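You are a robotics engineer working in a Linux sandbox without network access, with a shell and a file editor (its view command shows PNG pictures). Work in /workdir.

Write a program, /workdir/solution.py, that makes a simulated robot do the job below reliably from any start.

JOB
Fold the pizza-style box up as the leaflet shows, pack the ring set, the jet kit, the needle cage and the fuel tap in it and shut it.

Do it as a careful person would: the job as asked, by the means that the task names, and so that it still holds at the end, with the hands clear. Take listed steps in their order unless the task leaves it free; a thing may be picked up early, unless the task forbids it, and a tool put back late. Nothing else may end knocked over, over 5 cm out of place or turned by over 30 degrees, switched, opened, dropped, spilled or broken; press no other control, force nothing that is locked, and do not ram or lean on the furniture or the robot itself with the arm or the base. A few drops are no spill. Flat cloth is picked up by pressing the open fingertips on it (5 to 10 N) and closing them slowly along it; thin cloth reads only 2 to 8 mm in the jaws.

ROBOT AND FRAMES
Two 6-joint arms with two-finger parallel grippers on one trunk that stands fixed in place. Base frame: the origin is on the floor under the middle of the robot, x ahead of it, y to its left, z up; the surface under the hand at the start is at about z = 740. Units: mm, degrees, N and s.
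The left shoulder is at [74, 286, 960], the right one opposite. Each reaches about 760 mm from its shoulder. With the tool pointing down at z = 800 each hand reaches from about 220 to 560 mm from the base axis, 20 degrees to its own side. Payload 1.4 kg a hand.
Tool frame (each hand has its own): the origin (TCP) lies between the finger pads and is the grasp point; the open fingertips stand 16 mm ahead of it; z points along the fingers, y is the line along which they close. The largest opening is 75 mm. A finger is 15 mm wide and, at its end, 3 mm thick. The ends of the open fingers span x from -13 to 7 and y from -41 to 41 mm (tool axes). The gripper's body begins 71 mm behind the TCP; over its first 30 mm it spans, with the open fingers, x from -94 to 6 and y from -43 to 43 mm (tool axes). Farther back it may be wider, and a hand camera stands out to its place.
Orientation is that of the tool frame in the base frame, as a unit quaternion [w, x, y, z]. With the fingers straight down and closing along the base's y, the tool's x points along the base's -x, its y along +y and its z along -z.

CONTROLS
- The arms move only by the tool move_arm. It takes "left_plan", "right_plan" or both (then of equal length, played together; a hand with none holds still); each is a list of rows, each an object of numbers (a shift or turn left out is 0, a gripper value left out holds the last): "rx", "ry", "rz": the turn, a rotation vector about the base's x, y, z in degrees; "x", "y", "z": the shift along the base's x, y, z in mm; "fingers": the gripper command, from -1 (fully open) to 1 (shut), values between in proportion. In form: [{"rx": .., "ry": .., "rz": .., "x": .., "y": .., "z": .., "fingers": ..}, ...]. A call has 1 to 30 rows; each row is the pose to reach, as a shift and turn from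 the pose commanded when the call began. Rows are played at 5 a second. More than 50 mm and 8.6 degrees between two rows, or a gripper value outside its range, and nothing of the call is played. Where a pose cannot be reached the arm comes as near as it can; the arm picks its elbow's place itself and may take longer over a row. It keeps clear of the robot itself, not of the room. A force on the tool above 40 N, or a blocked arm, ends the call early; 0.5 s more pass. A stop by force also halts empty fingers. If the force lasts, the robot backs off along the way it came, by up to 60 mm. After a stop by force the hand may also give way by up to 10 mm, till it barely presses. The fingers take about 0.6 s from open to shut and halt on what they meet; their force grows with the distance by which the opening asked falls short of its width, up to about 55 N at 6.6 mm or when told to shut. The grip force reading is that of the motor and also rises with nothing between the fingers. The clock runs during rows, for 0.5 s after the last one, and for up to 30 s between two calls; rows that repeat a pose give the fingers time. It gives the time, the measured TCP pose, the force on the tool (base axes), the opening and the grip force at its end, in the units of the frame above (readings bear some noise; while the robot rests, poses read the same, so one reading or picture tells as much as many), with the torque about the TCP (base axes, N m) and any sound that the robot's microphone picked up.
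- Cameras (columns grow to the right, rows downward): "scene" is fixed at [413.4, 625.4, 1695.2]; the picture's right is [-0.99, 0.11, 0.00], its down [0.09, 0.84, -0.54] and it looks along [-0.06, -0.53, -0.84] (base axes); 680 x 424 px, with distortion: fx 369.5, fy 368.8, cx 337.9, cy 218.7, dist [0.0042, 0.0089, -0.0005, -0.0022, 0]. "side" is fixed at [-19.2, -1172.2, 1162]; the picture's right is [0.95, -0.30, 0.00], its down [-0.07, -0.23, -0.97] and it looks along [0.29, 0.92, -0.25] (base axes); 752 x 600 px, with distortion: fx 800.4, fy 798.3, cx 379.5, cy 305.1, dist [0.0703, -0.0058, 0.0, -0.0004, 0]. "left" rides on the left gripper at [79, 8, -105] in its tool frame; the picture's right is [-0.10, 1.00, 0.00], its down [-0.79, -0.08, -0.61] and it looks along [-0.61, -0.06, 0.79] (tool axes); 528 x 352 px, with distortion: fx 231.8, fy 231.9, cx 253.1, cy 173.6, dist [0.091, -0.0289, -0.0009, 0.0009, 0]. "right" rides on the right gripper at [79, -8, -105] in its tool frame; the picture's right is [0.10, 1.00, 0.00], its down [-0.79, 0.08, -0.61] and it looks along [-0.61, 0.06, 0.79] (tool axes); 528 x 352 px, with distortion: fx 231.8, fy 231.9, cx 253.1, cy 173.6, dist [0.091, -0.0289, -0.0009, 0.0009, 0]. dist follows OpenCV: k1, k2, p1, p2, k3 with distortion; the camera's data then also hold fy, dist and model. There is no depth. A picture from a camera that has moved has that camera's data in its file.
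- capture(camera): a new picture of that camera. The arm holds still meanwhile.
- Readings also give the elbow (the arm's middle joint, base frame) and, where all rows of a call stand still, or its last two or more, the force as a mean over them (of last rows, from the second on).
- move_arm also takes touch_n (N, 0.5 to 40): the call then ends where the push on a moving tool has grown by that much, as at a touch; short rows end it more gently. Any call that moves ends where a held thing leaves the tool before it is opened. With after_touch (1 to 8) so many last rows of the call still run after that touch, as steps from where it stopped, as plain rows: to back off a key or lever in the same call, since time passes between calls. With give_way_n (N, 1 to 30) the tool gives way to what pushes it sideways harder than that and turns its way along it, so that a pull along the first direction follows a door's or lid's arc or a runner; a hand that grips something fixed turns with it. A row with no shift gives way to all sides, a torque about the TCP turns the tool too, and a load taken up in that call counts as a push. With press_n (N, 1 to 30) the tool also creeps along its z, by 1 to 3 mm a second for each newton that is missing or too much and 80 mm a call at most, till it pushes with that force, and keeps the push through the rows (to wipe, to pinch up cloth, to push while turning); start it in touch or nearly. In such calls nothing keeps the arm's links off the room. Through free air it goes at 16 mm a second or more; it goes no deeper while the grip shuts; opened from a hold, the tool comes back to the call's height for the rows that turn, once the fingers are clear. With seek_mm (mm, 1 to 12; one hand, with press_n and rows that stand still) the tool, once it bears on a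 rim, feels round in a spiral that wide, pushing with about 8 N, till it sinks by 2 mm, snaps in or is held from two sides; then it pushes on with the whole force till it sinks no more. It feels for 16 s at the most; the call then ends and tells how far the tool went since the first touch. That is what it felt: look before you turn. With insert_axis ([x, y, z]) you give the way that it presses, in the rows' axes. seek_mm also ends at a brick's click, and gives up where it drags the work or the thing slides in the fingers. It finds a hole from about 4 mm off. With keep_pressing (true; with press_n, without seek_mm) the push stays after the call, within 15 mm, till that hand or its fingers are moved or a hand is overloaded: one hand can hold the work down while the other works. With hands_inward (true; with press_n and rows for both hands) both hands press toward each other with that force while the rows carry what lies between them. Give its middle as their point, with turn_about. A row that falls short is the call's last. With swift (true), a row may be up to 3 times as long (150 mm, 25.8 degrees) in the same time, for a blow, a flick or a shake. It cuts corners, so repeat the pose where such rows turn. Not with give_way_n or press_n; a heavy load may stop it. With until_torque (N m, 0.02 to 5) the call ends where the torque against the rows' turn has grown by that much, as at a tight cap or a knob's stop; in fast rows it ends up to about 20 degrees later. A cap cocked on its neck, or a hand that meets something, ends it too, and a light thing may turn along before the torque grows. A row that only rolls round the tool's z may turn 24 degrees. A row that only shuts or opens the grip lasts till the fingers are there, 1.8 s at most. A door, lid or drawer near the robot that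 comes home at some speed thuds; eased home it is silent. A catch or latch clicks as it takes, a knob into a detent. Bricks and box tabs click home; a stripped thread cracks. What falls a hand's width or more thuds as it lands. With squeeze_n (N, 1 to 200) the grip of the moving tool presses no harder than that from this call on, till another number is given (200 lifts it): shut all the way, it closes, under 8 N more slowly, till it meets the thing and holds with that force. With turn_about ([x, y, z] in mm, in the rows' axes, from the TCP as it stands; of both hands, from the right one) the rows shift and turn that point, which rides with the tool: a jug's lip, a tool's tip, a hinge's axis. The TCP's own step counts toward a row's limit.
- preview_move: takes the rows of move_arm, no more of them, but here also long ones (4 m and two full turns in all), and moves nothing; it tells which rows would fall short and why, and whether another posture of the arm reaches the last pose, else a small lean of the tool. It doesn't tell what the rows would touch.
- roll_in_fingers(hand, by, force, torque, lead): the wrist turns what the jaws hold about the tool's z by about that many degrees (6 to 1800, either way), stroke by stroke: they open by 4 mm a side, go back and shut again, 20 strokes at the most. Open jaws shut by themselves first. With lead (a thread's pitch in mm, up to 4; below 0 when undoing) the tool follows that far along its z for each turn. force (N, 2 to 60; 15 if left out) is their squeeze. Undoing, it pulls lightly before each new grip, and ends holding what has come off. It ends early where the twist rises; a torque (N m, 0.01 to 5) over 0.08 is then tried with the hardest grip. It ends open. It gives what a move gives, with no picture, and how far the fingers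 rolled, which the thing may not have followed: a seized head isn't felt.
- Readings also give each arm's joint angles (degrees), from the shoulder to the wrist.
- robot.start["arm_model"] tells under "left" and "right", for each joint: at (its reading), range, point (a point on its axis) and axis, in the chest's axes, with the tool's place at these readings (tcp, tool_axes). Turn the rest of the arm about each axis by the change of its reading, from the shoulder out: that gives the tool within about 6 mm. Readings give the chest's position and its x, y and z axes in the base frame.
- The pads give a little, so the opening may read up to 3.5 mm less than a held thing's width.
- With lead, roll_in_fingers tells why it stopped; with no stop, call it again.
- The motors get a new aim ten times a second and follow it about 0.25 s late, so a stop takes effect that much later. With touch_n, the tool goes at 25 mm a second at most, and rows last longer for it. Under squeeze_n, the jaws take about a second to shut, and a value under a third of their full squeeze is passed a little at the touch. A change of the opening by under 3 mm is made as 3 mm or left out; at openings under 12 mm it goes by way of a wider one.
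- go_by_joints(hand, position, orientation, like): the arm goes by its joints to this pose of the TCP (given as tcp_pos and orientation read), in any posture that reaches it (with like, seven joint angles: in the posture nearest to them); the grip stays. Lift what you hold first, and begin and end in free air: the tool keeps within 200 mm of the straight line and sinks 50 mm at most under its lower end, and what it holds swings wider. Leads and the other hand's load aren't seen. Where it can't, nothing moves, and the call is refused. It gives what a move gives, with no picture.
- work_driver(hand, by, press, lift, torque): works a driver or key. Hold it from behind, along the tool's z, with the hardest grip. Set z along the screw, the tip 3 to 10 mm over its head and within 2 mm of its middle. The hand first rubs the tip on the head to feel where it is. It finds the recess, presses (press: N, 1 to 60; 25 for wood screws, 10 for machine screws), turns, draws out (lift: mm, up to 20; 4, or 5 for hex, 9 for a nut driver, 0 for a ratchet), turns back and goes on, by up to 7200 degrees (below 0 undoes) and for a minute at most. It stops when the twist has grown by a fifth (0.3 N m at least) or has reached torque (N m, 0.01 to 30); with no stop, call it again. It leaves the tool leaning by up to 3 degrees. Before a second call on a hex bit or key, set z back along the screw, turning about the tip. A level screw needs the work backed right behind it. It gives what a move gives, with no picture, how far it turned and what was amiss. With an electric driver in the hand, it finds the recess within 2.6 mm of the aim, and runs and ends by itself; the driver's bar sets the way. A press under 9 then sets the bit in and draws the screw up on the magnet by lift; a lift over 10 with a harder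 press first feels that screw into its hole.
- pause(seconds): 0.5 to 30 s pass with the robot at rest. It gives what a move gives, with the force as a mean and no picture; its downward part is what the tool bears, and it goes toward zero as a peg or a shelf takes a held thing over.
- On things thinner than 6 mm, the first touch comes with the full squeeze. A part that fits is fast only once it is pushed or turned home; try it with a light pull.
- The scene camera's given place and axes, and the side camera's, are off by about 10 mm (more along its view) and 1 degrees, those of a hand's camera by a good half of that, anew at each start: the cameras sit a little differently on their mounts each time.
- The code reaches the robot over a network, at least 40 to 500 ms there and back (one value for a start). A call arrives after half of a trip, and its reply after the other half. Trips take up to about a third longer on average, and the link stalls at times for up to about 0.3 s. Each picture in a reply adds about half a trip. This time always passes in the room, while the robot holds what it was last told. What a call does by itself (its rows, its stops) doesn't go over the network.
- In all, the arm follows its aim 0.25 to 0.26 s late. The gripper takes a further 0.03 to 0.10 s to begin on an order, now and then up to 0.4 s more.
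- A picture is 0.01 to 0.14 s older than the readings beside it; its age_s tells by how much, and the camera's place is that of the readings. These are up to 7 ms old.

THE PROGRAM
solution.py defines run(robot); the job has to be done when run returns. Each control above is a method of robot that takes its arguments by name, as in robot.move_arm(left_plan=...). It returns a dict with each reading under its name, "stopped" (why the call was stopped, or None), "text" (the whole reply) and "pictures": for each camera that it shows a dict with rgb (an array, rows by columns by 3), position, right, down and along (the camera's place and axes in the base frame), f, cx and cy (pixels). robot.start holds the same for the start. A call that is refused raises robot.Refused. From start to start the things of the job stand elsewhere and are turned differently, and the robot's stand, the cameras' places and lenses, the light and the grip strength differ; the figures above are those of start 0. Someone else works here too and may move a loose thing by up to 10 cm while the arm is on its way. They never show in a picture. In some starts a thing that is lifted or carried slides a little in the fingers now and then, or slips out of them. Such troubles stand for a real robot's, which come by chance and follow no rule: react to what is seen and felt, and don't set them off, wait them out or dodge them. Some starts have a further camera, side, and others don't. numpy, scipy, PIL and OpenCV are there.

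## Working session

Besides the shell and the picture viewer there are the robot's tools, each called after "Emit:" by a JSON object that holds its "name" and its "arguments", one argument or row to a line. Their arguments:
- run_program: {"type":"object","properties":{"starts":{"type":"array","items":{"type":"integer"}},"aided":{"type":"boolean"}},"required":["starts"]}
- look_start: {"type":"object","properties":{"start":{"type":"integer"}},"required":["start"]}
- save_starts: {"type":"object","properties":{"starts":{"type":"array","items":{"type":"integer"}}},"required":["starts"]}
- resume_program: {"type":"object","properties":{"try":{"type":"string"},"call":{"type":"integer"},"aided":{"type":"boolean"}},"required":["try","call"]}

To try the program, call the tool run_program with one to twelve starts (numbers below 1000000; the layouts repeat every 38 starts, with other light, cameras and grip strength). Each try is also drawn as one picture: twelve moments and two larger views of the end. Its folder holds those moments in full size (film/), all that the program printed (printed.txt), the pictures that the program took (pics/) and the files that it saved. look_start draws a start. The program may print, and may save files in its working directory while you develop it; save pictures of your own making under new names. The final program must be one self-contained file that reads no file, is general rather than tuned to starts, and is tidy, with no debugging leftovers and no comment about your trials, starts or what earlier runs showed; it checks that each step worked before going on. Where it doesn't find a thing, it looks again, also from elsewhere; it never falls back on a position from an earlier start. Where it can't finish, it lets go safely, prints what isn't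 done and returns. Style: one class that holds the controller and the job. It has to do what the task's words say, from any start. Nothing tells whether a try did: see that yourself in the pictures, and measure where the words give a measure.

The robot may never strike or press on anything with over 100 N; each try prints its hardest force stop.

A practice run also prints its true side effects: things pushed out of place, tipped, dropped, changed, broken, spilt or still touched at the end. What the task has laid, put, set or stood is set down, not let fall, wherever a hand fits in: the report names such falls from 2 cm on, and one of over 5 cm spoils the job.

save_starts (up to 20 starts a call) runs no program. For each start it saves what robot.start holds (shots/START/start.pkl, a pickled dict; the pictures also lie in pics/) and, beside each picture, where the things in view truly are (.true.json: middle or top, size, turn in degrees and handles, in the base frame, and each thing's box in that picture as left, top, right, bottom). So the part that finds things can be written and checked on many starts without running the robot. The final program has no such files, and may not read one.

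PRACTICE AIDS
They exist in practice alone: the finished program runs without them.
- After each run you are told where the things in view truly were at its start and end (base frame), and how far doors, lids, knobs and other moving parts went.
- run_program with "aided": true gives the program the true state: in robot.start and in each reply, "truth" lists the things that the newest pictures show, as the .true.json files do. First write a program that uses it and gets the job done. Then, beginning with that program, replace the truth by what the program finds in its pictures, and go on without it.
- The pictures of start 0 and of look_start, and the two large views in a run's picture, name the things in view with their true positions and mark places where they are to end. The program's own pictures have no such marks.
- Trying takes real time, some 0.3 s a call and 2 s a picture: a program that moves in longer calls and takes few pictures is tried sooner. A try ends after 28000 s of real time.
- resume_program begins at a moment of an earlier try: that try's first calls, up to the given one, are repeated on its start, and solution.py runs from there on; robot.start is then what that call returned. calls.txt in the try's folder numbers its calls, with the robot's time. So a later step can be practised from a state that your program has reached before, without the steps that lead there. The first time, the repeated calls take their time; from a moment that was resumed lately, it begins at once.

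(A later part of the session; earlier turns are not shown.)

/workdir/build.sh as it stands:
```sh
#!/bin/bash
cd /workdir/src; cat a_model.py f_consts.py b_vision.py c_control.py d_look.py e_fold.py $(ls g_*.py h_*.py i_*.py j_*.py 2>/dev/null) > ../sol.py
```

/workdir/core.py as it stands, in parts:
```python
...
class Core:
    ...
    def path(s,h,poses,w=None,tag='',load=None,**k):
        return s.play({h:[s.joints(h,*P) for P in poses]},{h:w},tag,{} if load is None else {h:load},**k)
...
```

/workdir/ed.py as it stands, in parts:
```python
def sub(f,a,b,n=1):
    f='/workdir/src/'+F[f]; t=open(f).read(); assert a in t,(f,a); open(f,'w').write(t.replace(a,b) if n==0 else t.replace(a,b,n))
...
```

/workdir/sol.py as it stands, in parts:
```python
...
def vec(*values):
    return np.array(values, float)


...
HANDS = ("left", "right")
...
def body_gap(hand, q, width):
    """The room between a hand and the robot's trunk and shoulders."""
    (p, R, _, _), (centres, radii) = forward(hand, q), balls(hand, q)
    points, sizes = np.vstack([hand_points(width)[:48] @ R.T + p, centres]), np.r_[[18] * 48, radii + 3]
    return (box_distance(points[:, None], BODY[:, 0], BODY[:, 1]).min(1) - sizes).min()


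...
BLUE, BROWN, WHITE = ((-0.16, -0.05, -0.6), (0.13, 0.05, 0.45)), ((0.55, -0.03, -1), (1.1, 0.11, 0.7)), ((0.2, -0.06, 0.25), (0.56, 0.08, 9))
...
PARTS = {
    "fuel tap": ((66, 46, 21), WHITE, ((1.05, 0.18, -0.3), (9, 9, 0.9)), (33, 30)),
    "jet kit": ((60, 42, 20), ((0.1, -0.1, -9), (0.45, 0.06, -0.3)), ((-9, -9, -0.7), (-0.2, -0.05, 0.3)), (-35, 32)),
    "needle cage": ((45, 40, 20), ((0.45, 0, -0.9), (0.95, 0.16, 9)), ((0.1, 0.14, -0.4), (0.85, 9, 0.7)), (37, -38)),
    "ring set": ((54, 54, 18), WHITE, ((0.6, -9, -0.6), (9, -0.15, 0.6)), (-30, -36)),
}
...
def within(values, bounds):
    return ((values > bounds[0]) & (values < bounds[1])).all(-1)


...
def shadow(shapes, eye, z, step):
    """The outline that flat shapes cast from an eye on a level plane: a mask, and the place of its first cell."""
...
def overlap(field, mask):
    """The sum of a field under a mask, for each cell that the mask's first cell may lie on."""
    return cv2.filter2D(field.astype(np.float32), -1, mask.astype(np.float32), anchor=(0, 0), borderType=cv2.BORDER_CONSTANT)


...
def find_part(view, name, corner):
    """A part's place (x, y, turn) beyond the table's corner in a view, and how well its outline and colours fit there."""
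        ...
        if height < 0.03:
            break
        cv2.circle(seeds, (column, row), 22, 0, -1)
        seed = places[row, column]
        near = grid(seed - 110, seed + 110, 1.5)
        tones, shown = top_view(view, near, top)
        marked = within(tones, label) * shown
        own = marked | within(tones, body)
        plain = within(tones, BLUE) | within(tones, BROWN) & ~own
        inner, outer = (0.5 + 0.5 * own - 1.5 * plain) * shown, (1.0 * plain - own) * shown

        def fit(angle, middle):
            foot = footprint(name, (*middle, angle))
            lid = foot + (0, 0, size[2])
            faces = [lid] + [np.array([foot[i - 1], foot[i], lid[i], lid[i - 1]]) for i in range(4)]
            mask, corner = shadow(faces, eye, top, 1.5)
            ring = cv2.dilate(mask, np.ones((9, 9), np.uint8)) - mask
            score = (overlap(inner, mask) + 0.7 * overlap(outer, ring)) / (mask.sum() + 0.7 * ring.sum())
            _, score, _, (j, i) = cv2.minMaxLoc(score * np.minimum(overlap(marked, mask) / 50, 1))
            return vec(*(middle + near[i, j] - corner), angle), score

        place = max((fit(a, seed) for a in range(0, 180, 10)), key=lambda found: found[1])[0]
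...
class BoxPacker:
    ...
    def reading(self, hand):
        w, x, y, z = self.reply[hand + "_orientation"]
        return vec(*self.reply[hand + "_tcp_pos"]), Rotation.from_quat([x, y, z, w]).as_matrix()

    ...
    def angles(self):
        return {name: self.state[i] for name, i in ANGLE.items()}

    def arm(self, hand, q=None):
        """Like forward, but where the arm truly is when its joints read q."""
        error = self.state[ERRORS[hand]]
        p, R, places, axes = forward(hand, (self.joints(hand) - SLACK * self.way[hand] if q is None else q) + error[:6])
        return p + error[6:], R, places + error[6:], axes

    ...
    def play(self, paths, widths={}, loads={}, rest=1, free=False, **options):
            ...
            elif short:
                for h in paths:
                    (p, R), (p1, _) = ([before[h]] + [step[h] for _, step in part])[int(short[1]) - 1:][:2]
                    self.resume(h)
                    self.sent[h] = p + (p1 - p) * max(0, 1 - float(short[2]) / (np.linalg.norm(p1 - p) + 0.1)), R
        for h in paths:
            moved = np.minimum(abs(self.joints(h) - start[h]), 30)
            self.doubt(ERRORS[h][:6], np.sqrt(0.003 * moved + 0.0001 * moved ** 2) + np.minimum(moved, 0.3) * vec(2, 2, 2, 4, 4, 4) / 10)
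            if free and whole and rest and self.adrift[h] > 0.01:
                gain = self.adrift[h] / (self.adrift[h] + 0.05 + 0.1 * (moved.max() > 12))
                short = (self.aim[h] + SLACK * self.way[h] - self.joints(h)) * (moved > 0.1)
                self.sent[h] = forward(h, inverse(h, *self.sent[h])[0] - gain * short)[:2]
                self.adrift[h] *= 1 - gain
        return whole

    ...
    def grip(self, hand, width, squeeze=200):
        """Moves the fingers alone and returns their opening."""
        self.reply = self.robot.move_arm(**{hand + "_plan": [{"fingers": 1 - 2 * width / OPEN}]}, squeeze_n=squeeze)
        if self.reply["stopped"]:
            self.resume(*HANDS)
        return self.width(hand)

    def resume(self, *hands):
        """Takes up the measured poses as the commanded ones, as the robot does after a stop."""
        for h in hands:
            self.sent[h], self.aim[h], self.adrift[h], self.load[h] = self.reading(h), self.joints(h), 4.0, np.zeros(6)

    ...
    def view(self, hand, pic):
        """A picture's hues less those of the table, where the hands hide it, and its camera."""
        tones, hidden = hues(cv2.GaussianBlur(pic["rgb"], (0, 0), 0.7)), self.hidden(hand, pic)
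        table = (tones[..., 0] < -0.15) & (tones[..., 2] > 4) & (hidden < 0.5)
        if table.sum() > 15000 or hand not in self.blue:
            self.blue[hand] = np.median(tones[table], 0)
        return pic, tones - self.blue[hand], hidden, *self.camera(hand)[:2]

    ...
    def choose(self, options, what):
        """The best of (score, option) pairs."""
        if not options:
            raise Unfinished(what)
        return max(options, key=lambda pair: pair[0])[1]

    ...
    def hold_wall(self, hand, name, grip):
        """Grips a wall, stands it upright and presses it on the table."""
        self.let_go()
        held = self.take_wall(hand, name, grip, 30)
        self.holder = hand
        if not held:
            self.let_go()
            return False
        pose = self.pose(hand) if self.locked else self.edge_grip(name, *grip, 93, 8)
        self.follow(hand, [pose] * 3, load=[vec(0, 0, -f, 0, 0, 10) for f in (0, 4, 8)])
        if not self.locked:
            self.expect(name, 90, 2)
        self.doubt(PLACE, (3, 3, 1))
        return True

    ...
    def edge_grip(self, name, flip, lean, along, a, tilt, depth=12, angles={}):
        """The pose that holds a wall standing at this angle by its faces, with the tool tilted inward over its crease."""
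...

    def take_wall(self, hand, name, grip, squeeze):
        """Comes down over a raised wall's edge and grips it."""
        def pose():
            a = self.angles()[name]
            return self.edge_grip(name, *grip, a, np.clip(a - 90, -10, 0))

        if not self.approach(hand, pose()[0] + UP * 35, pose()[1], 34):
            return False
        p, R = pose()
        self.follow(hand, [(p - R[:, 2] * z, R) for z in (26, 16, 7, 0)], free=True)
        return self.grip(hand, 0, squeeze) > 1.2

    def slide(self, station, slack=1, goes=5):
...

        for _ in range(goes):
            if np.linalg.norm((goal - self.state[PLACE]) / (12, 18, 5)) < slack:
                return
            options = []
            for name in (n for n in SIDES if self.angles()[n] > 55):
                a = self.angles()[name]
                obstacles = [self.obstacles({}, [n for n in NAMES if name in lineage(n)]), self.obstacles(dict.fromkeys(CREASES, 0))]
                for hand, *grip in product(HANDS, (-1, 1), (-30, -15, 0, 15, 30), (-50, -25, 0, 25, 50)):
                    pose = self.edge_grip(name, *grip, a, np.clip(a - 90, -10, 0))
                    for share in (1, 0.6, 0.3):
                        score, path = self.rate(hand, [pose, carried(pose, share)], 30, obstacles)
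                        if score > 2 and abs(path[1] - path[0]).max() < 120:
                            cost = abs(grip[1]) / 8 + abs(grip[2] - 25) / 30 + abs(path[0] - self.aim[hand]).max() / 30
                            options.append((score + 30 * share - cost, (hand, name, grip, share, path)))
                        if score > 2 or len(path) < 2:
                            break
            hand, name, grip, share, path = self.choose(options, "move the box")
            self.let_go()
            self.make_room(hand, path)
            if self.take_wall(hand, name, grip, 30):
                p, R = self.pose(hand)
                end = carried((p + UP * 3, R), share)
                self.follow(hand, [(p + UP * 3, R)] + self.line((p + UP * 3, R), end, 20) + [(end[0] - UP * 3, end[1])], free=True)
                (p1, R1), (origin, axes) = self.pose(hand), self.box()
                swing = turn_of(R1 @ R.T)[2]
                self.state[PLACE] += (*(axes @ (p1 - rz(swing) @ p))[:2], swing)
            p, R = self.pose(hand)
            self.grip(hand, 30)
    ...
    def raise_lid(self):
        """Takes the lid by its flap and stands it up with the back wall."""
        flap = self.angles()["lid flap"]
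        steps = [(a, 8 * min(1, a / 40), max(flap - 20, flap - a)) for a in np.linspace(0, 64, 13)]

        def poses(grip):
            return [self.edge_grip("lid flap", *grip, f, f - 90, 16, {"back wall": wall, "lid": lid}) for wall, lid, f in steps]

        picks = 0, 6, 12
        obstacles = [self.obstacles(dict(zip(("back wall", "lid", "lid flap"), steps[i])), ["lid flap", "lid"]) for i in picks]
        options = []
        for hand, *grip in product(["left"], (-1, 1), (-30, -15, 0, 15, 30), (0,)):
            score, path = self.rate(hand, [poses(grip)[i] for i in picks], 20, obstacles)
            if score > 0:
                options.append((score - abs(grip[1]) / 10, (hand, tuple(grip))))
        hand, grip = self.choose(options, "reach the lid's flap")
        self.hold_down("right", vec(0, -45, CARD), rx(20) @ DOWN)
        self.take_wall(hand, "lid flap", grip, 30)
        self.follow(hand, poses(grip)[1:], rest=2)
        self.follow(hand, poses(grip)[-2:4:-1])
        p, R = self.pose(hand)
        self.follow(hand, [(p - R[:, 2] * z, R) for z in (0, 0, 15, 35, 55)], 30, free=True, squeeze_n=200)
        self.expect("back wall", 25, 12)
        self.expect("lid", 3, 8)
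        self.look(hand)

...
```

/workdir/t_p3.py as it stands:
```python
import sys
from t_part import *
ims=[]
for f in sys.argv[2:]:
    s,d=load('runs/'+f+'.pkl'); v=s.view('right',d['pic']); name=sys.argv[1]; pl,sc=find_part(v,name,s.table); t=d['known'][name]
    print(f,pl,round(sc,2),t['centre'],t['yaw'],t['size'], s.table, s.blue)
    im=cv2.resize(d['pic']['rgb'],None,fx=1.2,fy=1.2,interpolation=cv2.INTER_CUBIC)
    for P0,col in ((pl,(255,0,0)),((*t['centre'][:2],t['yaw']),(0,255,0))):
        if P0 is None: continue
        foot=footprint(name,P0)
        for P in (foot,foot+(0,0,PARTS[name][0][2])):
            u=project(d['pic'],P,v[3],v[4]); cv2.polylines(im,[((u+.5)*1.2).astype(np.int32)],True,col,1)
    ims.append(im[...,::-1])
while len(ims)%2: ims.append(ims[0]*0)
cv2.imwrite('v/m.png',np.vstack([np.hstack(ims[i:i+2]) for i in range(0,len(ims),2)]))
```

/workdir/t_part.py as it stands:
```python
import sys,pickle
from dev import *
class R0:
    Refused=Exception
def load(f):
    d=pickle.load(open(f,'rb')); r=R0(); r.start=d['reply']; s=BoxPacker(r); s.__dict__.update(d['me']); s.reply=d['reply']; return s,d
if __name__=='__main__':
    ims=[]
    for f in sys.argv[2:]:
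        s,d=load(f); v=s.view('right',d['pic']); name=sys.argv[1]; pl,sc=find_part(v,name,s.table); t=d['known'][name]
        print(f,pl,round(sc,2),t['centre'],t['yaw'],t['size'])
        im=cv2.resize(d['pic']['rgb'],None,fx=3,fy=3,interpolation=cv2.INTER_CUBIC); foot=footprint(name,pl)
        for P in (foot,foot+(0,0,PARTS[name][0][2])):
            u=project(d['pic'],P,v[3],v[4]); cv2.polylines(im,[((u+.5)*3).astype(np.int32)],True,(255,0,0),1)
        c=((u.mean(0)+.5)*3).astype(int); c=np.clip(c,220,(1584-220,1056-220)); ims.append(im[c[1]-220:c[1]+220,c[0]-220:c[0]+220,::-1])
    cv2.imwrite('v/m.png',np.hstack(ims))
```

View /workdir/v/m.png

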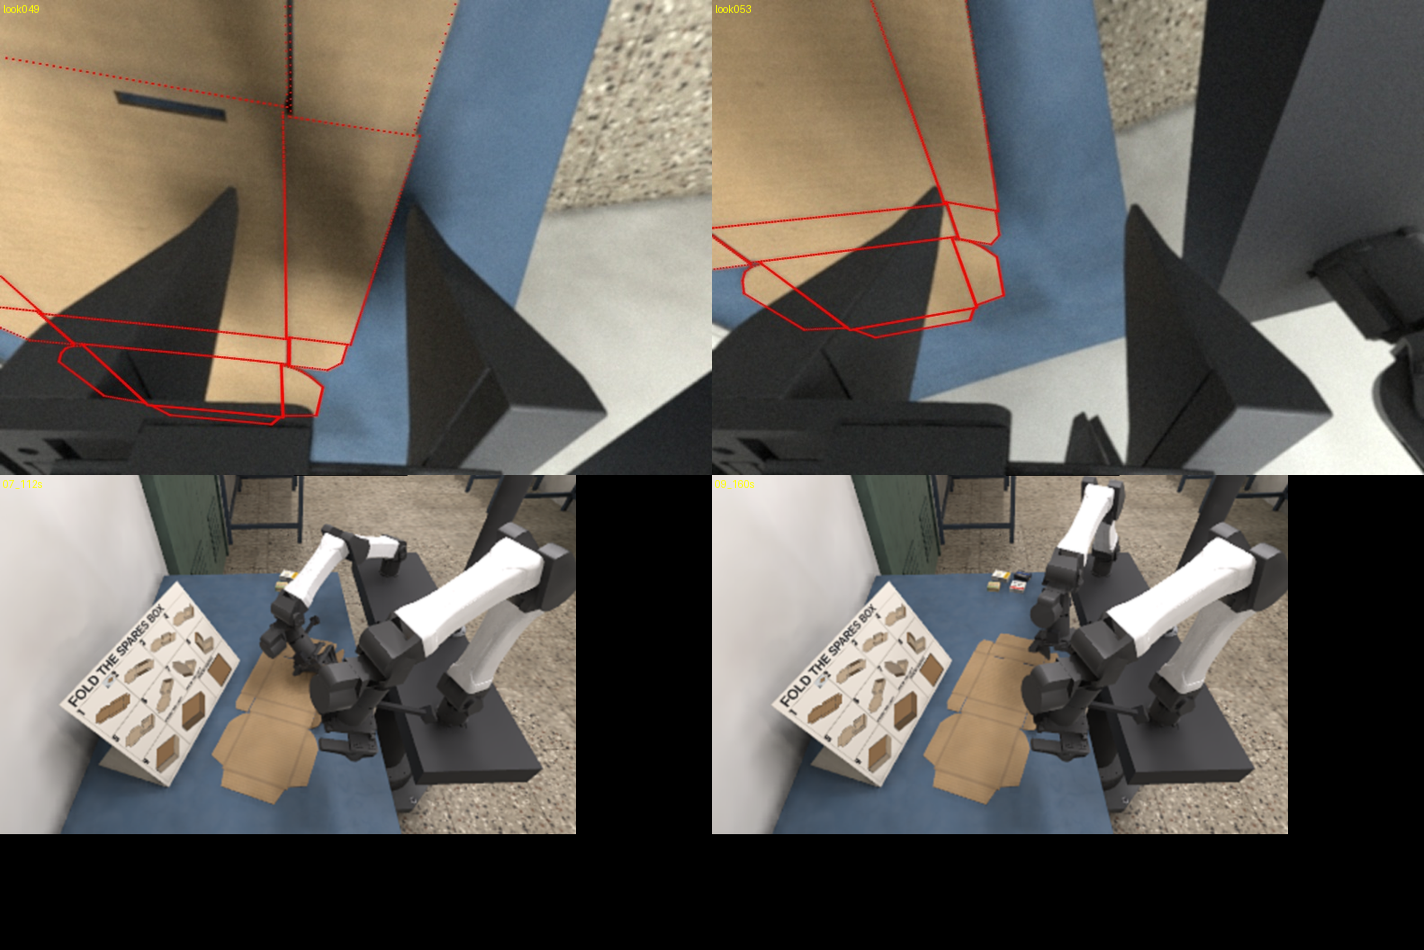

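```bash
cd /workdir; python3 -c "
import pickle
for n in ('049','053','055'):
    d=pickle.load(open('runs/065_start12/look%s.pkl'%n,'rb')); t=d['reply']['text']; print([l for l in t.split('\n') if not l.startswith(('left_','right_','chest'))], d['reply']['stopped'], [k for k in d['reply'] if not k.startswith(('left_','right_'))])
"; grep -h -o "\['.*" runs/06[345]*/log.txt | sed 's/[0-9.]\+/N/g' | cut -c1-200 | sort | uniq -c | sort -rn | head -20
```

```text
['t: 105.0', "right joints allow a turn about the tool's z of: [130.0, -110.0]"] None ['stopped', 'text', 't', "right joints allow a turn about the tool's z of", 'chest position', 'chest axes']
['t: 116.4', "right joints allow a turn about the tool's z of: [120.0, -120.0]"] None ['stopped', 'text', 't', "right joints allow a turn about the tool's z of", 'chest position', 'chest axes']
['t: 119.9', "right joints allow a turn about the tool's z of: [120.0, -110.0]"] None ['stopped', 'text', 't', "right joints allow a turn about the tool's z of", 'chest position', 'chest axes']
     32 ['stopped in row N (right hand): the held thing left the tool; the commanded pose is now the measured one']
     21 ['stopped in row N (right hand): the arm was blocked; the commanded pose is now the measured one']
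     18 ['stopped in row N (right hand): the arm was blocked (hand on something outside); the commanded pose is now the measured one']
     15 ['stopped in row N (left hand): the arm was blocked; the commanded pose is now the measured one']
     14 ['stopped in row N (right hand): the force on the tool passed its limit at N N (the readings are from after the stop); the command']
     12 ['stopped in row N (right hand): the force on the tool passed its limit at N N (the readings are from after the stop); the commande']
      7 ['stopped in row N (left hand): the held thing left the tool; the commanded pose is now the measured one']
      7 ['stopped in row N (left hand): the force on the tool passed its limit at N N (the readings are from after the stop); the commande']
      7 ['heard: click, click']
      5 ['stopped in row N (left hand): the arm was blocked (hand on something outside); the commanded pose is now the measured one']
      3 ['the right forearm leant on something, up to N N']
      3 ['stopped in row N (left hand): the force on the tool passed its limit at N N (the readings are from after the stop); the commanded']
      3 ['right hand out of reach, approached as far as the arm can: row N (row N: joint N at its end (N is at the shoulder); short by N ']
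      1 ['right hand out of reach, approached as far as the arm can: row N (row N: the arm would meet the other arm; short by N mm and N']
      1 ['left hand out of reach, approached as far as the arm can: row N (row N: joint N at its end (N is at the shoulder); short by N mm']
```

```bash
cd /workdir; python3 - <<'E'
import re,glob
rows=[]
for f in sorted(glob.glob('runs/0[3-6]*/log.txt')):
    L=[l for l in open(f) if re.match(r'\d+ \d+s ',l)]
    for a,b,c in zip(L,L[1:],L[2:]):
        m=re.findall(r'([lr]):\[.*?\] e\[(.*?)\] a\[(.*?)\] F\[(.*?)\] w\S+ D(\d+)',a)
        for h,e,an,F,D in m:
            if int(D)>=92:
                n=[x for x in re.findall(r'([lr]):\[.*?\] e\[(.*?)\] a\[(.*?)\] F\[(.*?)\] w\S+ D(\d+)',b) if x[0]==h]
                if n and abs(float(e.split()[2]))<30: rows.append((int(D),f[5:16],a.split()[0],a.split()[2],F,'->',b.split()[2],n[0][1],'|',n[0][3],n[0][4],'STOP' if 'stopped' in b else ''))
rows.sort()
print(len(rows))
for r in rows[::max(1,len(rows)//48)]: print(*r)
E
```

```text
54
92 065_start4/ 270 fold_flat 3 6 23 -> ease_off -1 3 2 | -7 -3 1 6 
92 065_start8/ 305 fold_flat 0 6 24 -> ease_off -2 3 -1 | -8 -3 1 4 
92 065_start8/ 322 fold_flat -3 0 25 -> ease_off 0 0 0 | 5 -1 -1 3 
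94 041_start7/ 70 iron 4 2 20 -> iron 1.7 1.6 4  | 0 1 -2 14 
94 063_start5/ 163 fold_flat -1 -8 21 -> fold_flat 1 -2 1 | 7 3 -2 7 
95 065_start3/ 40 fold_flat -9 1 24 -> ease_off 1 1 0 | 2 -1 4 0 STOP
95 065_start4/ 67 fold_flat 10 2 18 -> fold_flat 0 -1 -1 | 0 0 1 0 STOP
95 065_start8/ 350 fold_flat -2 0 17 -> ease_off 1 1 -1 | -8 -1 1 3 
96 065_start0/ 280 fold_flat 2 6 24 -> ease_off 0 2 1 | -7 -3 2 5 
98 040_start7/ 68 iron 6 1 21 -> iron 2.9 0.3 2.9 | -1 1 -3 15 
98 063_start8/ 92 fold_flat 4 1 19 -> fold_flat 0 -1 -1 | 0 -1 4 0 STOP
98 065_start1/ 311 fold_flat -9 0 23 -> ease_off 0 -1 1 | 5 -1 -2 3 
98 065_start2/ 255 fold_flat -8 -1 22 -> ease_off -2 2 0 | 4 0 -2 5 
98 065_start8/ 79 fold_flat 9 3 18 -> fold_flat 0 -1 -1 | -4 -1 2 0 STOP
98 065_start8/ 89 fold_flat 5 1 18 -> fold_flat 0 -1 -1 | -1 -2 7 0 STOP
99 065_start1/ 298 fold_flat 2 6 24 -> ease_off -1 1 2 | -8 -3 1 6 
99 065_start2/ 259 fold_flat -6 -1 21 -> ease_off -1 0 0 | 5 1 -1 4 
99 065_start2/ 283 fold_flat -1 -3 21 -> ease_off 1 -1 0 | -8 1 0 4 
100 063_start12 106 fold_flat 10 3 17 -> fold_flat 0 -1 -1 | -4 -2 2 0 STOP
100 065_start0/ 293 fold_flat -11 1 24 -> ease_off 0 0 0 | 5 0 -2 4 
100 065_start0/ 80 fold_flat -6 -3 23 -> ease_off -4 -2 -1 | 3 -10 -2 11 
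100 065_start5/ 62 fold_flat 6 2 13 -> ease_off 1 -1 1 | -5 0 0 3 
101 065_start5/ 272 fold_flat -8 0 23 -> ease_off -2 -1 0 | 5 -2 -3 4 
101 065_start5/ 276 fold_flat -5 -1 21 -> ease_off 0 1 0 | 5 -1 -1 3 
102 063_start12 82 fold_flat -8 -2 23 -> fold_flat -3 0 -2 | 3 8 -2 12 
102 065_start0/ 66 fold_flat -1 1 21 -> ease_off 0 0 0 | -7 6 0 4 
102 065_start1/ 343 fold_flat -2 -2 21 -> ease_off 1 2 0 | -7 0 1 4 
102 065_start4/ 283 fold_flat -9 0 22 -> ease_off -2 0 0 | 4 -2 -3 5 
103 063_start5/ 90 fold_flat -12 -1 20 -> fold_flat -2 -1 2 | 6 3 -2 5 
103 065_start0/ 320 fold_flat -1 -1 19 -> ease_off 1 -1 -1 | -8 0 0 3 
103 065_start12 51 fold_flat -9 -2 22 -> ease_off -48 28 88 | 2 9 1 96 
103 065_start3/ 66 fold_flat 9 2 19 -> fold_flat 0 -1 -1 | -3 -3 5 0 STOP
104 063_start3/ 69 fold_flat 11 2 19 -> fold_flat 0 -1 -1 | -2 -3 3 0 STOP
105 065_start2/ 83 fold_flat 9 2 17 -> fold_flat 0 -1 -1 | 0 -2 5 0 STOP
107 065_start8/ 318 fold_flat -10 0 23 -> ease_off -3 0 -1 | 5 -1 -2 5 
108 063_start0/ 55 fold_flat 4 -2 21 -> fold_flat 0 0 0 | -9 5 1 6 
109 065_start0/ 56 fold_flat 2 -1 20 -> ease_off 3 0 0 | -8 6 1 6 
110 063_start5/ 58 fold_flat 6 0 15 -> fold_flat 1 -1 -1 | -6 -1 1 2 
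110 065_start1/ 62 fold_flat 11 2 18 -> fold_flat 0 -1 -1 | -7 -3 3 0 STOP
114 063_start1/ 81 fold_flat -4 2 20 -> fold_flat 2 0 0 | -8 -6 0 5 
114 065_start0/ 60 fold_flat -2 -3 25 -> ease_off 2 0 0 | -9 6 0 5 
114 065_start4/ 329 fold_flat -2 -1 21 -> ease_off 2 -1 0 | -7 1 0 3 
115 042_start7/ 69 iron 2 1 20 -> iron 2.2 0.8 5.2 | 0 1 -3 13 
115 063_start0/ 59 fold_flat 3 -1 21 -> fold_flat 0 0 1 | -8 5 1 5 
115 065_start5/ 317 fold_flat -3 -2 23 -> ease_off 3 1 -1 | -8 0 1 5 
119 065_start5/ 56 fold_flat 7 0 17 -> ease_off -1 0 0 | -6 1 1 4 
122 063_start1/ 78 fold_flat 1 2 19 -> fold_flat 0 -1 1 | -8 -6 0 6 
122 063_start5/ 54 fold_flat 6 0 18 -> fold_flat 1 0 0 | -7 1 1 3 
126 065_start4/ 93 fold_flat 1 -2 20 -> ease_off 2 1 0 | -10 -5 1 7 
132 065_start5/ 90 fold_flat 0 -2 21 -> ease_off 3 -1 1 | -12 -6 -1 8 
136 065_start4/ 90 fold_flat 2 1 22 -> ease_off 0 1 0 | -11 -5 -1 6 
137 065_start0/ 52 fold_flat 8 0 22 -> ease_off 3 0 0 | -9 6 1 7 
140 065_start8/ 347 fold_flat 0 0 25 -> ease_off 2 1 -1 | -8 -1 1 3 
141 038_start7/ 61 iron 6 2 24 -> iron 0.2 -4.1 -6.3 | -10 -1 1 6 
```

```bash
cd /workdir; cat t_part2.py; cat sim.py | head -70; cat ed.py
```

```text
import glob
from t_part import *
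import sol
fs=[f for f in sorted(glob.glob('runs/063_start*/look*.pkl'))]
S=[]
for f in fs:
    s,d=load(f)
    if d['tag']!='sight': continue
    p=s.arm('right')[0]; name=min(PARTS,key=lambda n:np.linalg.norm(vec(*d['known'][n]['centre'][:2])-p[:2]) if n in d['known'] else 999)
    S.append((f,s,s.view('right',d['pic']),name,d['known'][name]))
def ev(only=None):
    E={n:[] for n in PARTS}
    for f,s,v,name,t in S:
        if only and name!=only: continue
        pl,sc=find_part(v,name,s.table); per=90 if name=='ring set' else 180
        if pl is None or sc<.4: print('none',f,name,sc); continue
        E[name].append((np.linalg.norm(pl[:2]-t['centre'][:2]),abs((pl[2]-t['yaw']+per/2)%per-per/2),sc))
    for n,e in E.items():
        if e: e=np.array(e); print(n,len(e),'pos',np.sort(e[:,0])[::-1][:6].round(),np.median(e[:,0]).round(1),'ang',np.sort(e[:,1])[::-1][:8].round(),'score',(np.sort(e[:,2])[:5]*100).round())
ev()
for lo in (-0.7,-1.1):
    a=PARTS['needle cage']; PARTS['needle cage']=(a[0],((0.45,0,lo),(0.95,0.16,9)),*a[2:]); print(lo); ev('needle cage')
"""kinematic stand-in for the robot: checks that the planning code runs"""
from dev import *
import glob
class Fake:
    class Refused(Exception): pass
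    def __init__(s,n):
        s.start=pickle.load(open(f'/workdir/shots/{n}/start.pkl','rb')); s.start['truth']=[t for f in glob.glob(f'/workdir/shots/{n}/pics/*.true.json') for t in json.load(open(f))['things']]; s.t=0; s.lay=n
class Dry(Dev):
    aid=False; held=3
    def play(s,paths,widths={},loads={},rest=1,**k):
        tag=caller(); s.reply=dict(s.reply); s.robot.r.t+=.8+.2*(rest+max(map(len,paths.values()))); s.reply['t']=s.robot.r.t; s.reply['text']='click'
        for h,P in paths.items():
            jump=abs(np.diff([s.aim[h],*P],axis=0)).max()
            p,R=forward(h,P[-1])[:2]; s.aim[h]=P[-1]; s.reply[h+'_tcp_pos']=p; s.reply[h+'_orientation']=np.roll(Rotation.from_matrix(R).as_quat(),1)
            if widths.get(h) is not None and tag!='set_down': s.reply[h+'_width']=min(75,np.ravel(widths[h])[-1])
            if h in loads: s.load[h]=np.atleast_2d(loads[h])[-1]
            m=min((np.minimum(q-LIMITS[:,0],LIMITS[:,1]-q)).min() for q in P); g=min(gap_between(balls(h,q),balls(OTHER[h],s.aim[OTHER[h]])) for q in P); O=s.obstacles(); clr=min(s.clearance(h,q,s.width(h),O) for q in P[:-2] or P)
            log(f'{s.robot.r.t:.0f}',tag,h,len(P),s.pose(h)[0].round(),P[-1].round(),'room',round(m),'gap',round(g),'clr',round(clr),'jump',round(jump),'!!'*bool(m<0 or g<15 or jump>30 or tag=='travel' and clr<0))
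        return True
    def look(s,*a,**k): s.robot.r.t+=1; return np.ones(15)*50,np.ones(15)*50
    def fold_flat(s,name,goal,*a):
        if name=="wall top": s.state[ANGLE[name]]=12
        try: super().fold_flat(name,goal,*a)
        except Unfinished as e:
            if 'reach' in str(e): raise
    def expect(s,n,a,sp): super().expect(n,a+5*(n in STRADDLE or 'ear' in n)*(sp>6),sp)
    def grip(s,h,w,*a):
        s.reply[h+'_width']=max(w,s.held if caller()=='move_part' else 3); return s.width(h)
    def plan_move(s,*a):
        p=super().plan_move(*a); s.held=p and p[2]; return p
    def sight(s,n): return True
    def survey(s):
        s.spread(STANCES[1]); s.load_tab()
    def load_tab(s):
        import os; f=f'/workdir/v/tab{s.robot.r.lay}.pkl'
        s.state[PLACE]=s.tbox(); T=s.robot.truth; s.parts={k:vec(*T[k]['centre'][:2],T[k]['yaw']) for k in PARTS}
        if os.path.exists(f): d=pickle.load(open(f,'rb')); s.table,s.leaflet=d['table'],d['leaflet']
        else: s.table=vec(260 if s.robot.r.lay==29 else 200,min(-400,min(p[1] for p in s.parts.values())-90))
    def snap(s,*a): pass
    def mark(s,n): log('MARK',n,s.state[PLACE],round(s.robot.r.t))
def one(n):
    import os; os.makedirs(f'/tmp/d{n}',exist_ok=True); os.chdir(f'/tmp/d{n}'); open('log.txt','w'); t=time.time(); s=Dry(Fake(n)); s.job()
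    L=open('log.txt').read().split('\n'); M=[l for l in L if l.startswith('MARK')]
    return f"{n} {time.time()-t:.0f}s {M[-1] if M else ''} {[l[-400:] for l in L if l.startswith('END')]} !!={[' '.join(l.split()[1:3])+' '+l[l.index('room'):-3] for l in L if l.endswith('!!')][:4]}"
if __name__=='__main__':
    import sys; from multiprocessing import Pool
    with Pool(2) as p:
        for r in p.imap(one,list(map(int,sys.argv[1:]))): print(r,flush=True)
def sub(f,a,b,n=1):
    f='/workdir/src/'+F[f]; t=open(f).read(); assert a in t,(f,a); open(f,'w').write(t.replace(a,b) if n==0 else t.replace(a,b,n))
def cut(f,a,b,new=''):
    f='/workdir/src/'+F[f]; t=open(f).read(); i=t.index(a); j=t.index(b,i) if b else len(t); open(f,'w').write(t[:i]+new+t[j:])
def add(f,t): open('/workdir/src/'+F[f],'a').write(t)
import os
F={n[0]:n for n in os.listdir('/workdir/src') if n.endswith('.py')}
```

```bash
cd /workdir; cat > /tmp/e1.py <<'E'
from ed import *
sub('c',"""            if free and whole and rest and self.adrift[h] > 0.01:""","""            if free and rest and np.linalg.norm(self.sent[h][0] - self.reading(h)[0]) > 45:
                self.resume(h)
                whole = False
            if free and whole and rest and self.adrift[h] > 0.01:""")
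sub('a',"np.r_[[18] * 48, radii + 3]","np.r_[[14] * 48, radii - 2]")
sub('e',"""    def take_wall(self, hand, name, grip, squeeze):
        \"\"\"Comes down over a raised wall's edge and grips it.\"\"\"
        def pose():
            a = self.angles()[name]
            return self.edge_grip(name, *grip, a, np.clip(a - 90, -10, 0))
""","""    def take_wall(self, hand, name, grip, tilt=0):
        \"\"\"Comes down over a raised wall's edge and grips it.\"\"\"
        def pose():
            a = self.angles()[name]
            return self.edge_grip(name, *grip, a + tilt / 3, np.clip(a - 90, -10, 0) + tilt)
""")
sub('e',"return self.grip(hand, 0, squeeze) > 1.2","return self.grip(hand, 0, 30) > 1.2")
sub('e',"held = self.take_wall(hand, name, grip, 30)","held = self.take_wall(hand, name, grip)")
sub('h','self.take_wall(hand, "lid flap", grip, 30)','self.take_wall(hand, "lid flap", grip)')
sub('e',"""                for hand, *grip in product(HANDS, (-1, 1), (-30, -15, 0, 15, 30), (-50, -25, 0, 25, 50)):
                    pose = self.edge_grip(name, *grip, a, np.clip(a - 90, -10, 0))
""","""                for hand, tilt, *grip in product(HANDS, (0, 22), (-1, 1), (-30, -15, 0, 15, 30), (-50, -25, 0, 25, 50)):
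                    pose = self.edge_grip(name, *grip, a + tilt / 3, np.clip(a - 90, -10, 0) + tilt)
""")
sub('e',"""abs(path[0] - self.aim[hand]).max() / 30
                            options.append((score + 30 * share - cost, (hand, name, grip, share, path)))""","""abs(path[0] - self.aim[hand]).max() / 30 + tilt
                            options.append((score + 30 * share - cost, (hand, name, grip, tilt, share, path)))""")
sub('e',"""            hand, name, grip, share, path = self.choose(options, "move the box")""","""            hand, name, grip, tilt, share, path = self.choose(options, "move the box")""")
sub('e',"if self.take_wall(hand, name, grip, 30):","if self.take_wall(hand, name, grip, tilt):")
E
python3 /tmp/e1.py; grep -n "take_wall" src/*.py; cat src/g_front.py; ./build.sh
cat > t_part2.py <<'E'
import glob
from t_part import *
import sol
fs=[f for f in sorted(glob.glob('runs/06[5-9]_start*/look*.pkl'))]
S=[]
for f in fs:
    s,d=load(f)
    if d['tag']!='sight': continue
    p=s.arm('right')[0]; name=min(PARTS,key=lambda n:np.linalg.norm(vec(*d['known'][n]['centre'][:2])-p[:2]) if n in d['known'] else 999)
    if name in d['truth'] and np.linalg.norm(vec(*d['known'][name]['centre'][:2])-p[:2])<130: S.append((f,s,s.view('right',d['pic']),name,d['known'][name]))
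def ev(only=None):
    E={n:[] for n in PARTS}
    for f,s,v,name,t in S:
        if only and name!=only: continue
        pl,sc=find_part(v,name,s.table); per=90 if name=='ring set' else 180
        if pl is None or sc<.4: print('none',f,name,sc); continue
        E[name].append((np.linalg.norm(pl[:2]-t['centre'][:2]),abs((pl[2]-t['yaw']+per/2)%per-per/2),sc))
    for n,e in E.items():
        if e: e=np.array(e); print(n,len(e),'pos',np.sort(e[:,0])[::-1][:16].round(),np.median(e[:,0]).round(1),'ang',np.sort(e[:,1])[::-1][:8].round(),'score',(np.sort(e[:,2])[:14]*100).round())
if __name__=='__main__': ev()
E
python3 t_part2.py
```

```text
src/e_fold.py:69:        held = self.take_wall(hand, name, grip)
src/e_fold.py:155:    def take_wall(self, hand, name, grip, tilt=0):
src/e_fold.py:194:            if self.take_wall(hand, name, grip, tilt):
src/h_lid.py:19:        self.take_wall(hand, "lid flap", grip)

    def fork(self, flip, lean, along, s, z, tilt, width):
        """The pose whose leading fingertip stands s before the front wall's crease and z over it, with the other finger behind it."""
        middle, axis, out, up = crease("front wall", {})
        closing, pointing = flip * (up * sin(tilt) - out * cos(tilt)), -out * sin(tilt) - up * cos(tilt)
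        R = np.c_[np.cross(closing, pointing), closing, pointing] @ ry(lean)
        tip = fingertip(R, pointing) * (1, 0, 1) + (0, flip * width / 2, 0)
        return (middle + axis * along + out * s + up * z - R @ tip, R), tip

    def lip(self, reach):
        """How far before the front wall's crease and how high a place on the inner wall lies."""
        wall, top, inner = np.cumsum([self.angles()[name] for name in FRONT[:3]])
        return sum(length * vec(cos(a), sin(a)) for length, a in ((49, wall), (6.8, top), (reach, inner)))

    def fork_stroke(self, steps, picks, alongs, walls=()):
        """Chooses how the right hand takes a stroke's steps and has the left hold the box; gives the grip, poses, openings and loads."""
        def pose(grip, steeper, s, z, tilt, width, *_):
            return self.fork(*grip, s, z, min(tilt, 52 - steeper), width)

        obstacles, options = [self.obstacles({"front wall": wall, "inner wall": inner}, FRONT) for _, wall, inner in picks], []
        for flip, lean, along, steeper in product((-1, 1), (-15, 0, 15), alongs, (0, 8)):
            grip = flip, lean, flip * along
            score, path = self.rate("right", [pose(grip, steeper, *steps[i])[0] for i, *_ in picks], [steps[i][3] for i, *_ in picks], obstacles)
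            heel, room = self.solve("right", *self.fork(flip, HEEL_LEAN, flip * along, -9, 16, 0, 10)[0]) if walls else (path[0], 10)
            if min(score, room) > 0:
                cost = abs(lean) / 5 + abs(along - alongs[0]) / 10 + steeper
                options.append((min(score, 8) + min(room, 10) - cost, path + [heel], (grip, steeper)))
        plan = self.team("right", options, obstacles[-1:], "reach the front wall with both hands", walls)
        if plan:
            poses, tips = zip(*(pose(*plan, *step) for step in steps))
            if self.approach("right", poses[0][0] - poses[0][1][:, 2] * 25, poses[0][1], steps[0][3]):
                return plan[0], poses, [step[3] for step in steps], [np.r_[0, step[4:], tip] for step, tip in zip(steps, tips)]

    def fold_front(self, goes=8):
        """Raises the front wall, lays its flaps over the ears and presses them down till their tabs click."""
        for _ in range(goes):
            if self.angles()["front wall"] < 38:
                for ear in ("right front ear", "left front ear"):
                    self.turn_ear(ear, 68, 104)
                if self.lip(45)[1] < 16:
                    self.fold_flat("wall top", 28, "front")
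                self.slide("front", 1.5)
                self.raise_front()
            elif self.roll_over():
                return
        raise Unfinished("lock the front wall")

    def raise_front(self):
        """Wedges the shut fingers under the front wall's flaps and on under the wall, and pushes it upright."""
        edge = max(self.lip(48)[0], 62)
        steps = [(s, 5.5, 52, 0, 0, 0) for s in (edge + 14, edge + 3, (edge + 56) / 2)] + [(58, 7, 52, 0, 1.5, 0.5)]
        steps += [(r * cos(a) + 2 * sin(a), r * sin(a), 52, 0, f * sin(a + 25), f * cos(a + 25)) for r, a, f in (
            (52, 15, 2), (47, 28, 2.5), (44, 42, 3), (42, 56, 3), (41, 69, 3.5), (40, 81, 4), (40, 91, 4.5))]
        stroke = self.fork_stroke(steps, ((0, 0, 25), (5, 35, 30), (-1, 90, 30)), (0, 25, -25, 50, -50))
        if stroke:
            grip, poses, widths, loads = stroke
            self.steer("right", poses, widths, loads, (1, 4, 7, 9))
            back = [self.fork(*grip, s, z, 48, 0)[0] for s, z in ((16, 37), (30, 30), (48, 26), (75, 36), (95, 60), (90, 90))]
            self.follow("right", back, load=np.zeros(6), free=True)
            self.doubt(PLACE, (4, 4, 1.5))
            for name, angle, spread in (("front wall", 48, 10), ("wall top", 4, 6), ("inner wall", max(25, self.angles()["inner wall"]), 12)):
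                self.expect(name, angle, spread)
            self.look("right")

    def roll_over(self):
        """Rolls the flaps over the ears with one finger while the other holds the front wall against the upright side."""
        s, z = self.lip(32)
        steps = [(max(s, 25) + 22, z, 52, 44, 0, 0), (max(s, 15), z, 52, 44, 1, 0), (max(s, 15) / 2 - 3, (z + 74) / 2, 52, 44, 2, 0),
                 (-10, 75, 52, 44, 3, -1), (-25, 74, 52, 44, 4, -2), (-29, 62, 40, 40, 2, -4), (-29, 48, 25, 34, 0.5, -5),
                 (-26, 34, 10, 29, -0.5, -6), (-22, 20, 0, 25, 0, -6)]
        stroke = self.fork_stroke(steps, ((0, 50, 30), (4, 90, 60), (-1, 90, 150)), (56, 48, 62), SIDES[:1])
        if not stroke:
            return False
        hand, (grip, poses, widths, loads) = "right", stroke
        self.steer(hand, poses[:6], widths[:6], loads[:6], (2, 4, 5))
        for push in (0, 3, 6, 6):
            self.follow(hand, poses[6:7] + poses[6:], widths[6:7] + widths[6:], [load - (0, 0, push, 0, 0, 0) for load in loads[6:7] + loads[6:]], rest=2)
            if self.pose(hand)[0][2] < 50:
                self.locked = self.seat_front(hand, grip, poses[-1])
                break
            self.go(hand, *poses[5], widths[5], np.zeros(6), rest=2)
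        p, R = self.fork(*grip, -10, 22, 0, 30)[0]
        self.follow(hand, self.line(self.pose(hand), (p + UP * 70, R)), 34, np.zeros(6), free=True)
        self.doubt(PLACE, (4, 4, 1.5))
        for name, angles in (("front wall", (53, 90)), ("wall top", (15, 88)), ("inner wall", (70, 91)), ("left front ear", (80, 90)),
                             ("right front ear", (80, 90)), ("left side", (90, 89)), ("right side", (79, 89))):
            self.expect(name, angles[self.locked], 1.5 if self.locked else 12)
        self.look(hand)
        return self.locked

    def seat_front(self, hand, grip, start):
        """Presses the doubled wall down with the gripper's body while the fingers squeeze it; True if its tabs click."""
        end = self.fork(grip[0], HEEL_LEAN, grip[2], -9, 16, -2, 10)[0]
        self.follow(hand, self.line(start, (end[0] + UP * 10, end[1]), 30), [24, 21, 18, 16], np.zeros(6), free=True)
        self.follow(hand, [end] * 3, 16, np.zeros(6))
        clicks = 0
        for force in (24, 27, 28, 28):
            self.follow(hand, [end] * 9, [15, 15, 15, 15, 8, 4, 4, 4, 11], [np.r_[-UP * min(f, force), HEEL] for f in (6, 12, 18, 24, 28)], rest=2)
            clicks += self.reply["text"].count("click")
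            if clicks:
                break
        self.follow(hand, [end] * 4, 30, [np.r_[-UP * f, HEEL] for f in (20, 15, 7, 0)])
        return clicks > 0
none runs/065_start20/look037.pkl needle cage 0.2601996616080955
none runs/065_start20/look051.pkl needle cage 0.2637784047560258
fuel tap 37 pos [93. 93. 92. 92. 92. 53. 50. 49. 48. 46. 46. 15. 14. 13. 13. 13.] 9.1 ang [73. 73. 73. 73. 73. 14. 12. 10.] score [57. 58. 59. 60. 63. 63. 64. 64. 65. 65. 65. 66. 67. 70.]
jet kit 14 pos [14. 12. 10.  9.  8.  6.  6.  6.  5.  4.  3.  2.  1.  1.] 6.1 ang [3. 3. 3. 2. 2. 2. 2. 2.] score [69. 77. 77. 77. 77. 78. 78. 79. 79. 79. 81. 81. 81. 81.]
needle cage 14 pos [14. 12.  9.  8.  7.  6.  6.  6.  5.  5.  5.  3.  3.  1.] 5.8 ang [4. 3. 2. 2. 2. 1. 1. 1.] score [86. 87. 87. 91. 91. 92. 92. 92. 93. 93. 94. 94. 94. 95.]
ring set 14 pos [12. 10. 10.  8.  7.  5.  5.  5.  4.  4.  4.  3.  2.  2.] 4.8 ang [3. 2. 2. 2. 1. 1. 1. 1.] score [79. 79. 80. 81. 83. 83. 84. 85. 86. 87. 87. 88. 89. 91.]
```

```bash
cd /workdir; cat > /tmp/e1.py <<'E'
from ed import *
sub('b',"""        plain = within(tones, BLUE) | within(tones, BROWN) & ~own
        inner, outer = (0.5 + 0.5 * own - 1.5 * plain) * shown, (1.0 * plain - own) * shown
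""","""        shaded = own | within(tones, (vec(*body[0]) - (0.08, 0, 1.3), body[1])) & ~within(tones, BLUE)
        plain = within(tones, BLUE) | within(tones, BROWN) & ~own
        inner, outer = (0.4 + 0.1 * own + 0.5 * shaded - 1.4 * plain) * shown, (1.0 * plain - 0.5 * own - 0.5 * shaded) * shown
""")
sub('b',"""            mask, corner = shadow(faces, eye, top, 1.5)
            ring""","""            mask, first = shadow(faces, eye, top, 1.5)
            ring""")
sub('b',"""            _, score, _, (j, i) = cv2.minMaxLoc(score * np.minimum(overlap(marked, mask) / 50, 1))
            return vec(*(middle + near[i, j] - corner), angle), score
""","""            middles = middle + near - first
            _, score, _, (j, i) = cv2.minMaxLoc(score * np.minimum(overlap(marked, mask) / 50, 1) * (middles > corner + 5).all(-1))
            return vec(*middles[i, j], angle), score
""")
E
python3 /tmp/e1.py; ./build.sh; python3 t_part2.py; python3 t_p3.py "fuel tap" 065_start20/look021 065_start20/look029 065_start30/look018 065_start30/look027
```

```text
none runs/065_start20/look037.pkl needle cage 0.2593315972222222
none runs/065_start20/look051.pkl needle cage 0.2634943181818182
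fuel tap 37 pos [51. 50. 49. 49. 46. 46. 13. 13. 13. 13. 13. 11. 11.  9.  9.  9.] 8.2 ang [16. 13. 13. 12. 10. 10. 10.  8.] score [61. 62. 62. 62. 66. 66. 68. 69. 70. 70. 70. 70. 70. 72.]
jet kit 14 pos [13. 12. 10.  9.  8.  6.  6.  6.  5.  4.  3.  2.  1.  1.] 6.1 ang [3. 3. 3. 2. 2. 2. 2. 2.] score [68. 76. 76. 76. 76. 77. 77. 77. 78. 78. 80. 80. 80. 80.]
needle cage 14 pos [14. 12.  9.  8.  7.  6.  6.  6.  5.  5.  5.  3.  3.  1.] 5.8 ang [4. 3. 2. 2. 2. 1. 1. 1.] score [86. 87. 87. 91. 92. 92. 92. 92. 93. 93. 94. 94. 95. 95.]
ring set 14 pos [12. 10. 10.  8.  7.  5.  5.  4.  4.  4.  4.  3.  2.  2.] 4.6 ang [3. 2. 2. 2. 1. 1. 1. 1.] score [86. 86. 87. 87. 87. 88. 88. 90. 90. 92. 92. 92. 92. 95.]
065_start20/look021 [ 662.2 -199.5  154.5] 0.62 [618.0, -175.0, 750.0] -34.0 [66.0, 46.0, 21.0] [ 300. -500.] {'left': array([-0.4,  0. ,  4.9], dtype=float32), 'right': array([-0.3,  0. ,  4.8], dtype=float32)}
065_start20/look029 [ 662.9 -197.   158.5] 0.62 [618.0, -175.0, 750.0] -34.0 [66.0, 46.0, 21.0] [ 300. -500.] {'left': array([-0.4,  0. ,  4.9], dtype=float32), 'right': array([-0.3,  0. ,  4.8], dtype=float32)}
065_start30/look018 [ 259.4 -172.6  160. ] 0.79 [252.0, -172.0, 750.0] -22.0 [66.0, 46.0, 21.0] [ 200. -350.] {'left': array([-0.3, -0. ,  4.7], dtype=float32), 'right': array([-0.3,  0. ,  4.8], dtype=float32)}
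065_start30/look027 [ 239.6 -134.3  173. ] 0.69 [231.0, -135.0, 750.0] -17.0 [66.0, 46.0, 21.0] [ 200. -350.] {'left': array([-0.3, -0. ,  4.7], dtype=float32), 'right': array([-0.3,  0. ,  4.6], dtype=float32)}
```

```bash
cd /workdir; cat > t_part3.py <<'E'
from t_part2 import *
import time
def work(i):
    f,s,v,name,t=S[i]; R=[find_part((*v[:4],v[4]+UP*d),name,s.table) for d in range(-24,19,6)]
    sc=np.array([r[1] for r in R]); k=sc.argmax(); lean=np.degrees(np.arccos(-s.arm('right')[1][2,2]))
    return f"{f[9:-4]} {name[:4]} lean{lean:.0f} d={-24+6*k} {(sc*100).round().astype(int)} e0={np.linalg.norm(R[4][0][:2]-t['centre'][:2]):.0f} e={np.linalg.norm(R[k][0][:2]-t['centre'][:2]):.0f}"
from multiprocessing import Pool
t=time.time()
with Pool(2) as p:
    for r in p.imap(work,range(0,len(S),3)): print(r)
print(time.time()-t)
E
OMP_NUM_THREADS=1 python3 t_part3.py
```

```text
start0/look008 jet  lean1 d=6 [48 55 64 71 77 82 78 72] e0=2 e=5
start0/look030 fuel lean40 d=0 [31 34 51 70 81 76 73 68] e0=6 e=6
start0/look360 jet  lean10 d=6 [43 50 58 67 76 81 79 74] e0=6 e=6
start1/look008 need lean10 d=6 [58 67 78 87 92 95 90 84] e0=9 e=7
start1/look383 jet  lean10 d=6 [46 54 62 70 76 83 82 78] e0=12 e=9
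start12/look008 jet  lean10 d=6 [48 58 64 71 77 78 73 69] e0=1 e=4
start12/look038 need lean20 d=0 [55 66 75 87 92 90 81 78] e0=3 e=3
start2/look312 fuel lean10 d=0 [55 65 73 84 85 81 75 69] e0=11 e=11
start2/look344 need lean10 d=0 [65 73 81 88 91 91 84 80] e0=5 e=5
start20/look021 fuel lean40 d=-12 [36 55 73 69 62 63 67 67] e0=51 e=5
start20/look027 fuel lean10 d=-12 [70 75 78 76 74 71 70 67] e0=13 e=1
start20/look037 need lean9 d=18 [ 0  0  0 25 26 27 28 29] e0=11 e=15
start20/look043 fuel lean40 d=-12 [38 54 75 69 62 64 69 71] e0=49 e=7
start20/look053 fuel lean40 d=-12 [38 52 73 70 66 63 69 71] e0=46 e=5
start3/look018 need lean10 d=0 [68 75 84 91 95 92 85 82] e0=1 e=1
start30/look018 fuel lean30 d=0 [52 54 63 73 79 78 75 72] e0=7 e=7
start30/look029 fuel lean10 d=6 [70 75 80 82 81 82 81 80] e0=8 e=10
start30/look035 fuel lean40 d=6 [61 61 65 66 70 77 76 75] e0=9 e=17
start30/look041 fuel lean10 d=6 [70 76 80 82 82 83 82 80] e0=8 e=11
start4/look008 ring lean10 d=0 [64 73 82 90 92 88 81 75] e0=4 e=4
start4/look359 fuel lean10 d=0 [55 64 74 80 82 78 73 67] e0=5 e=5
start4/look392 ring lean10 d=0 [60 70 79 86 88 86 83 79] e0=4 e=4
start5/look028 ring lean20 d=0 [57 69 79 87 87 83 80 76] e0=8 e=8
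start5/look357 fuel lean10 d=0 [55 64 75 85 87 81 75 70] e0=4 e=4
start5/look390 ring lean20 d=6 [45 55 66 79 90 90 84 78] e0=5 e=2
start8/look028 ring lean10 d=-6 [67 74 80 87 86 82 77 73] e0=7 e=2
start8/look390 jet  lean20 d=6 [38 50 60 70 78 82 76 69] e0=5 e=7
20.011106967926025
```

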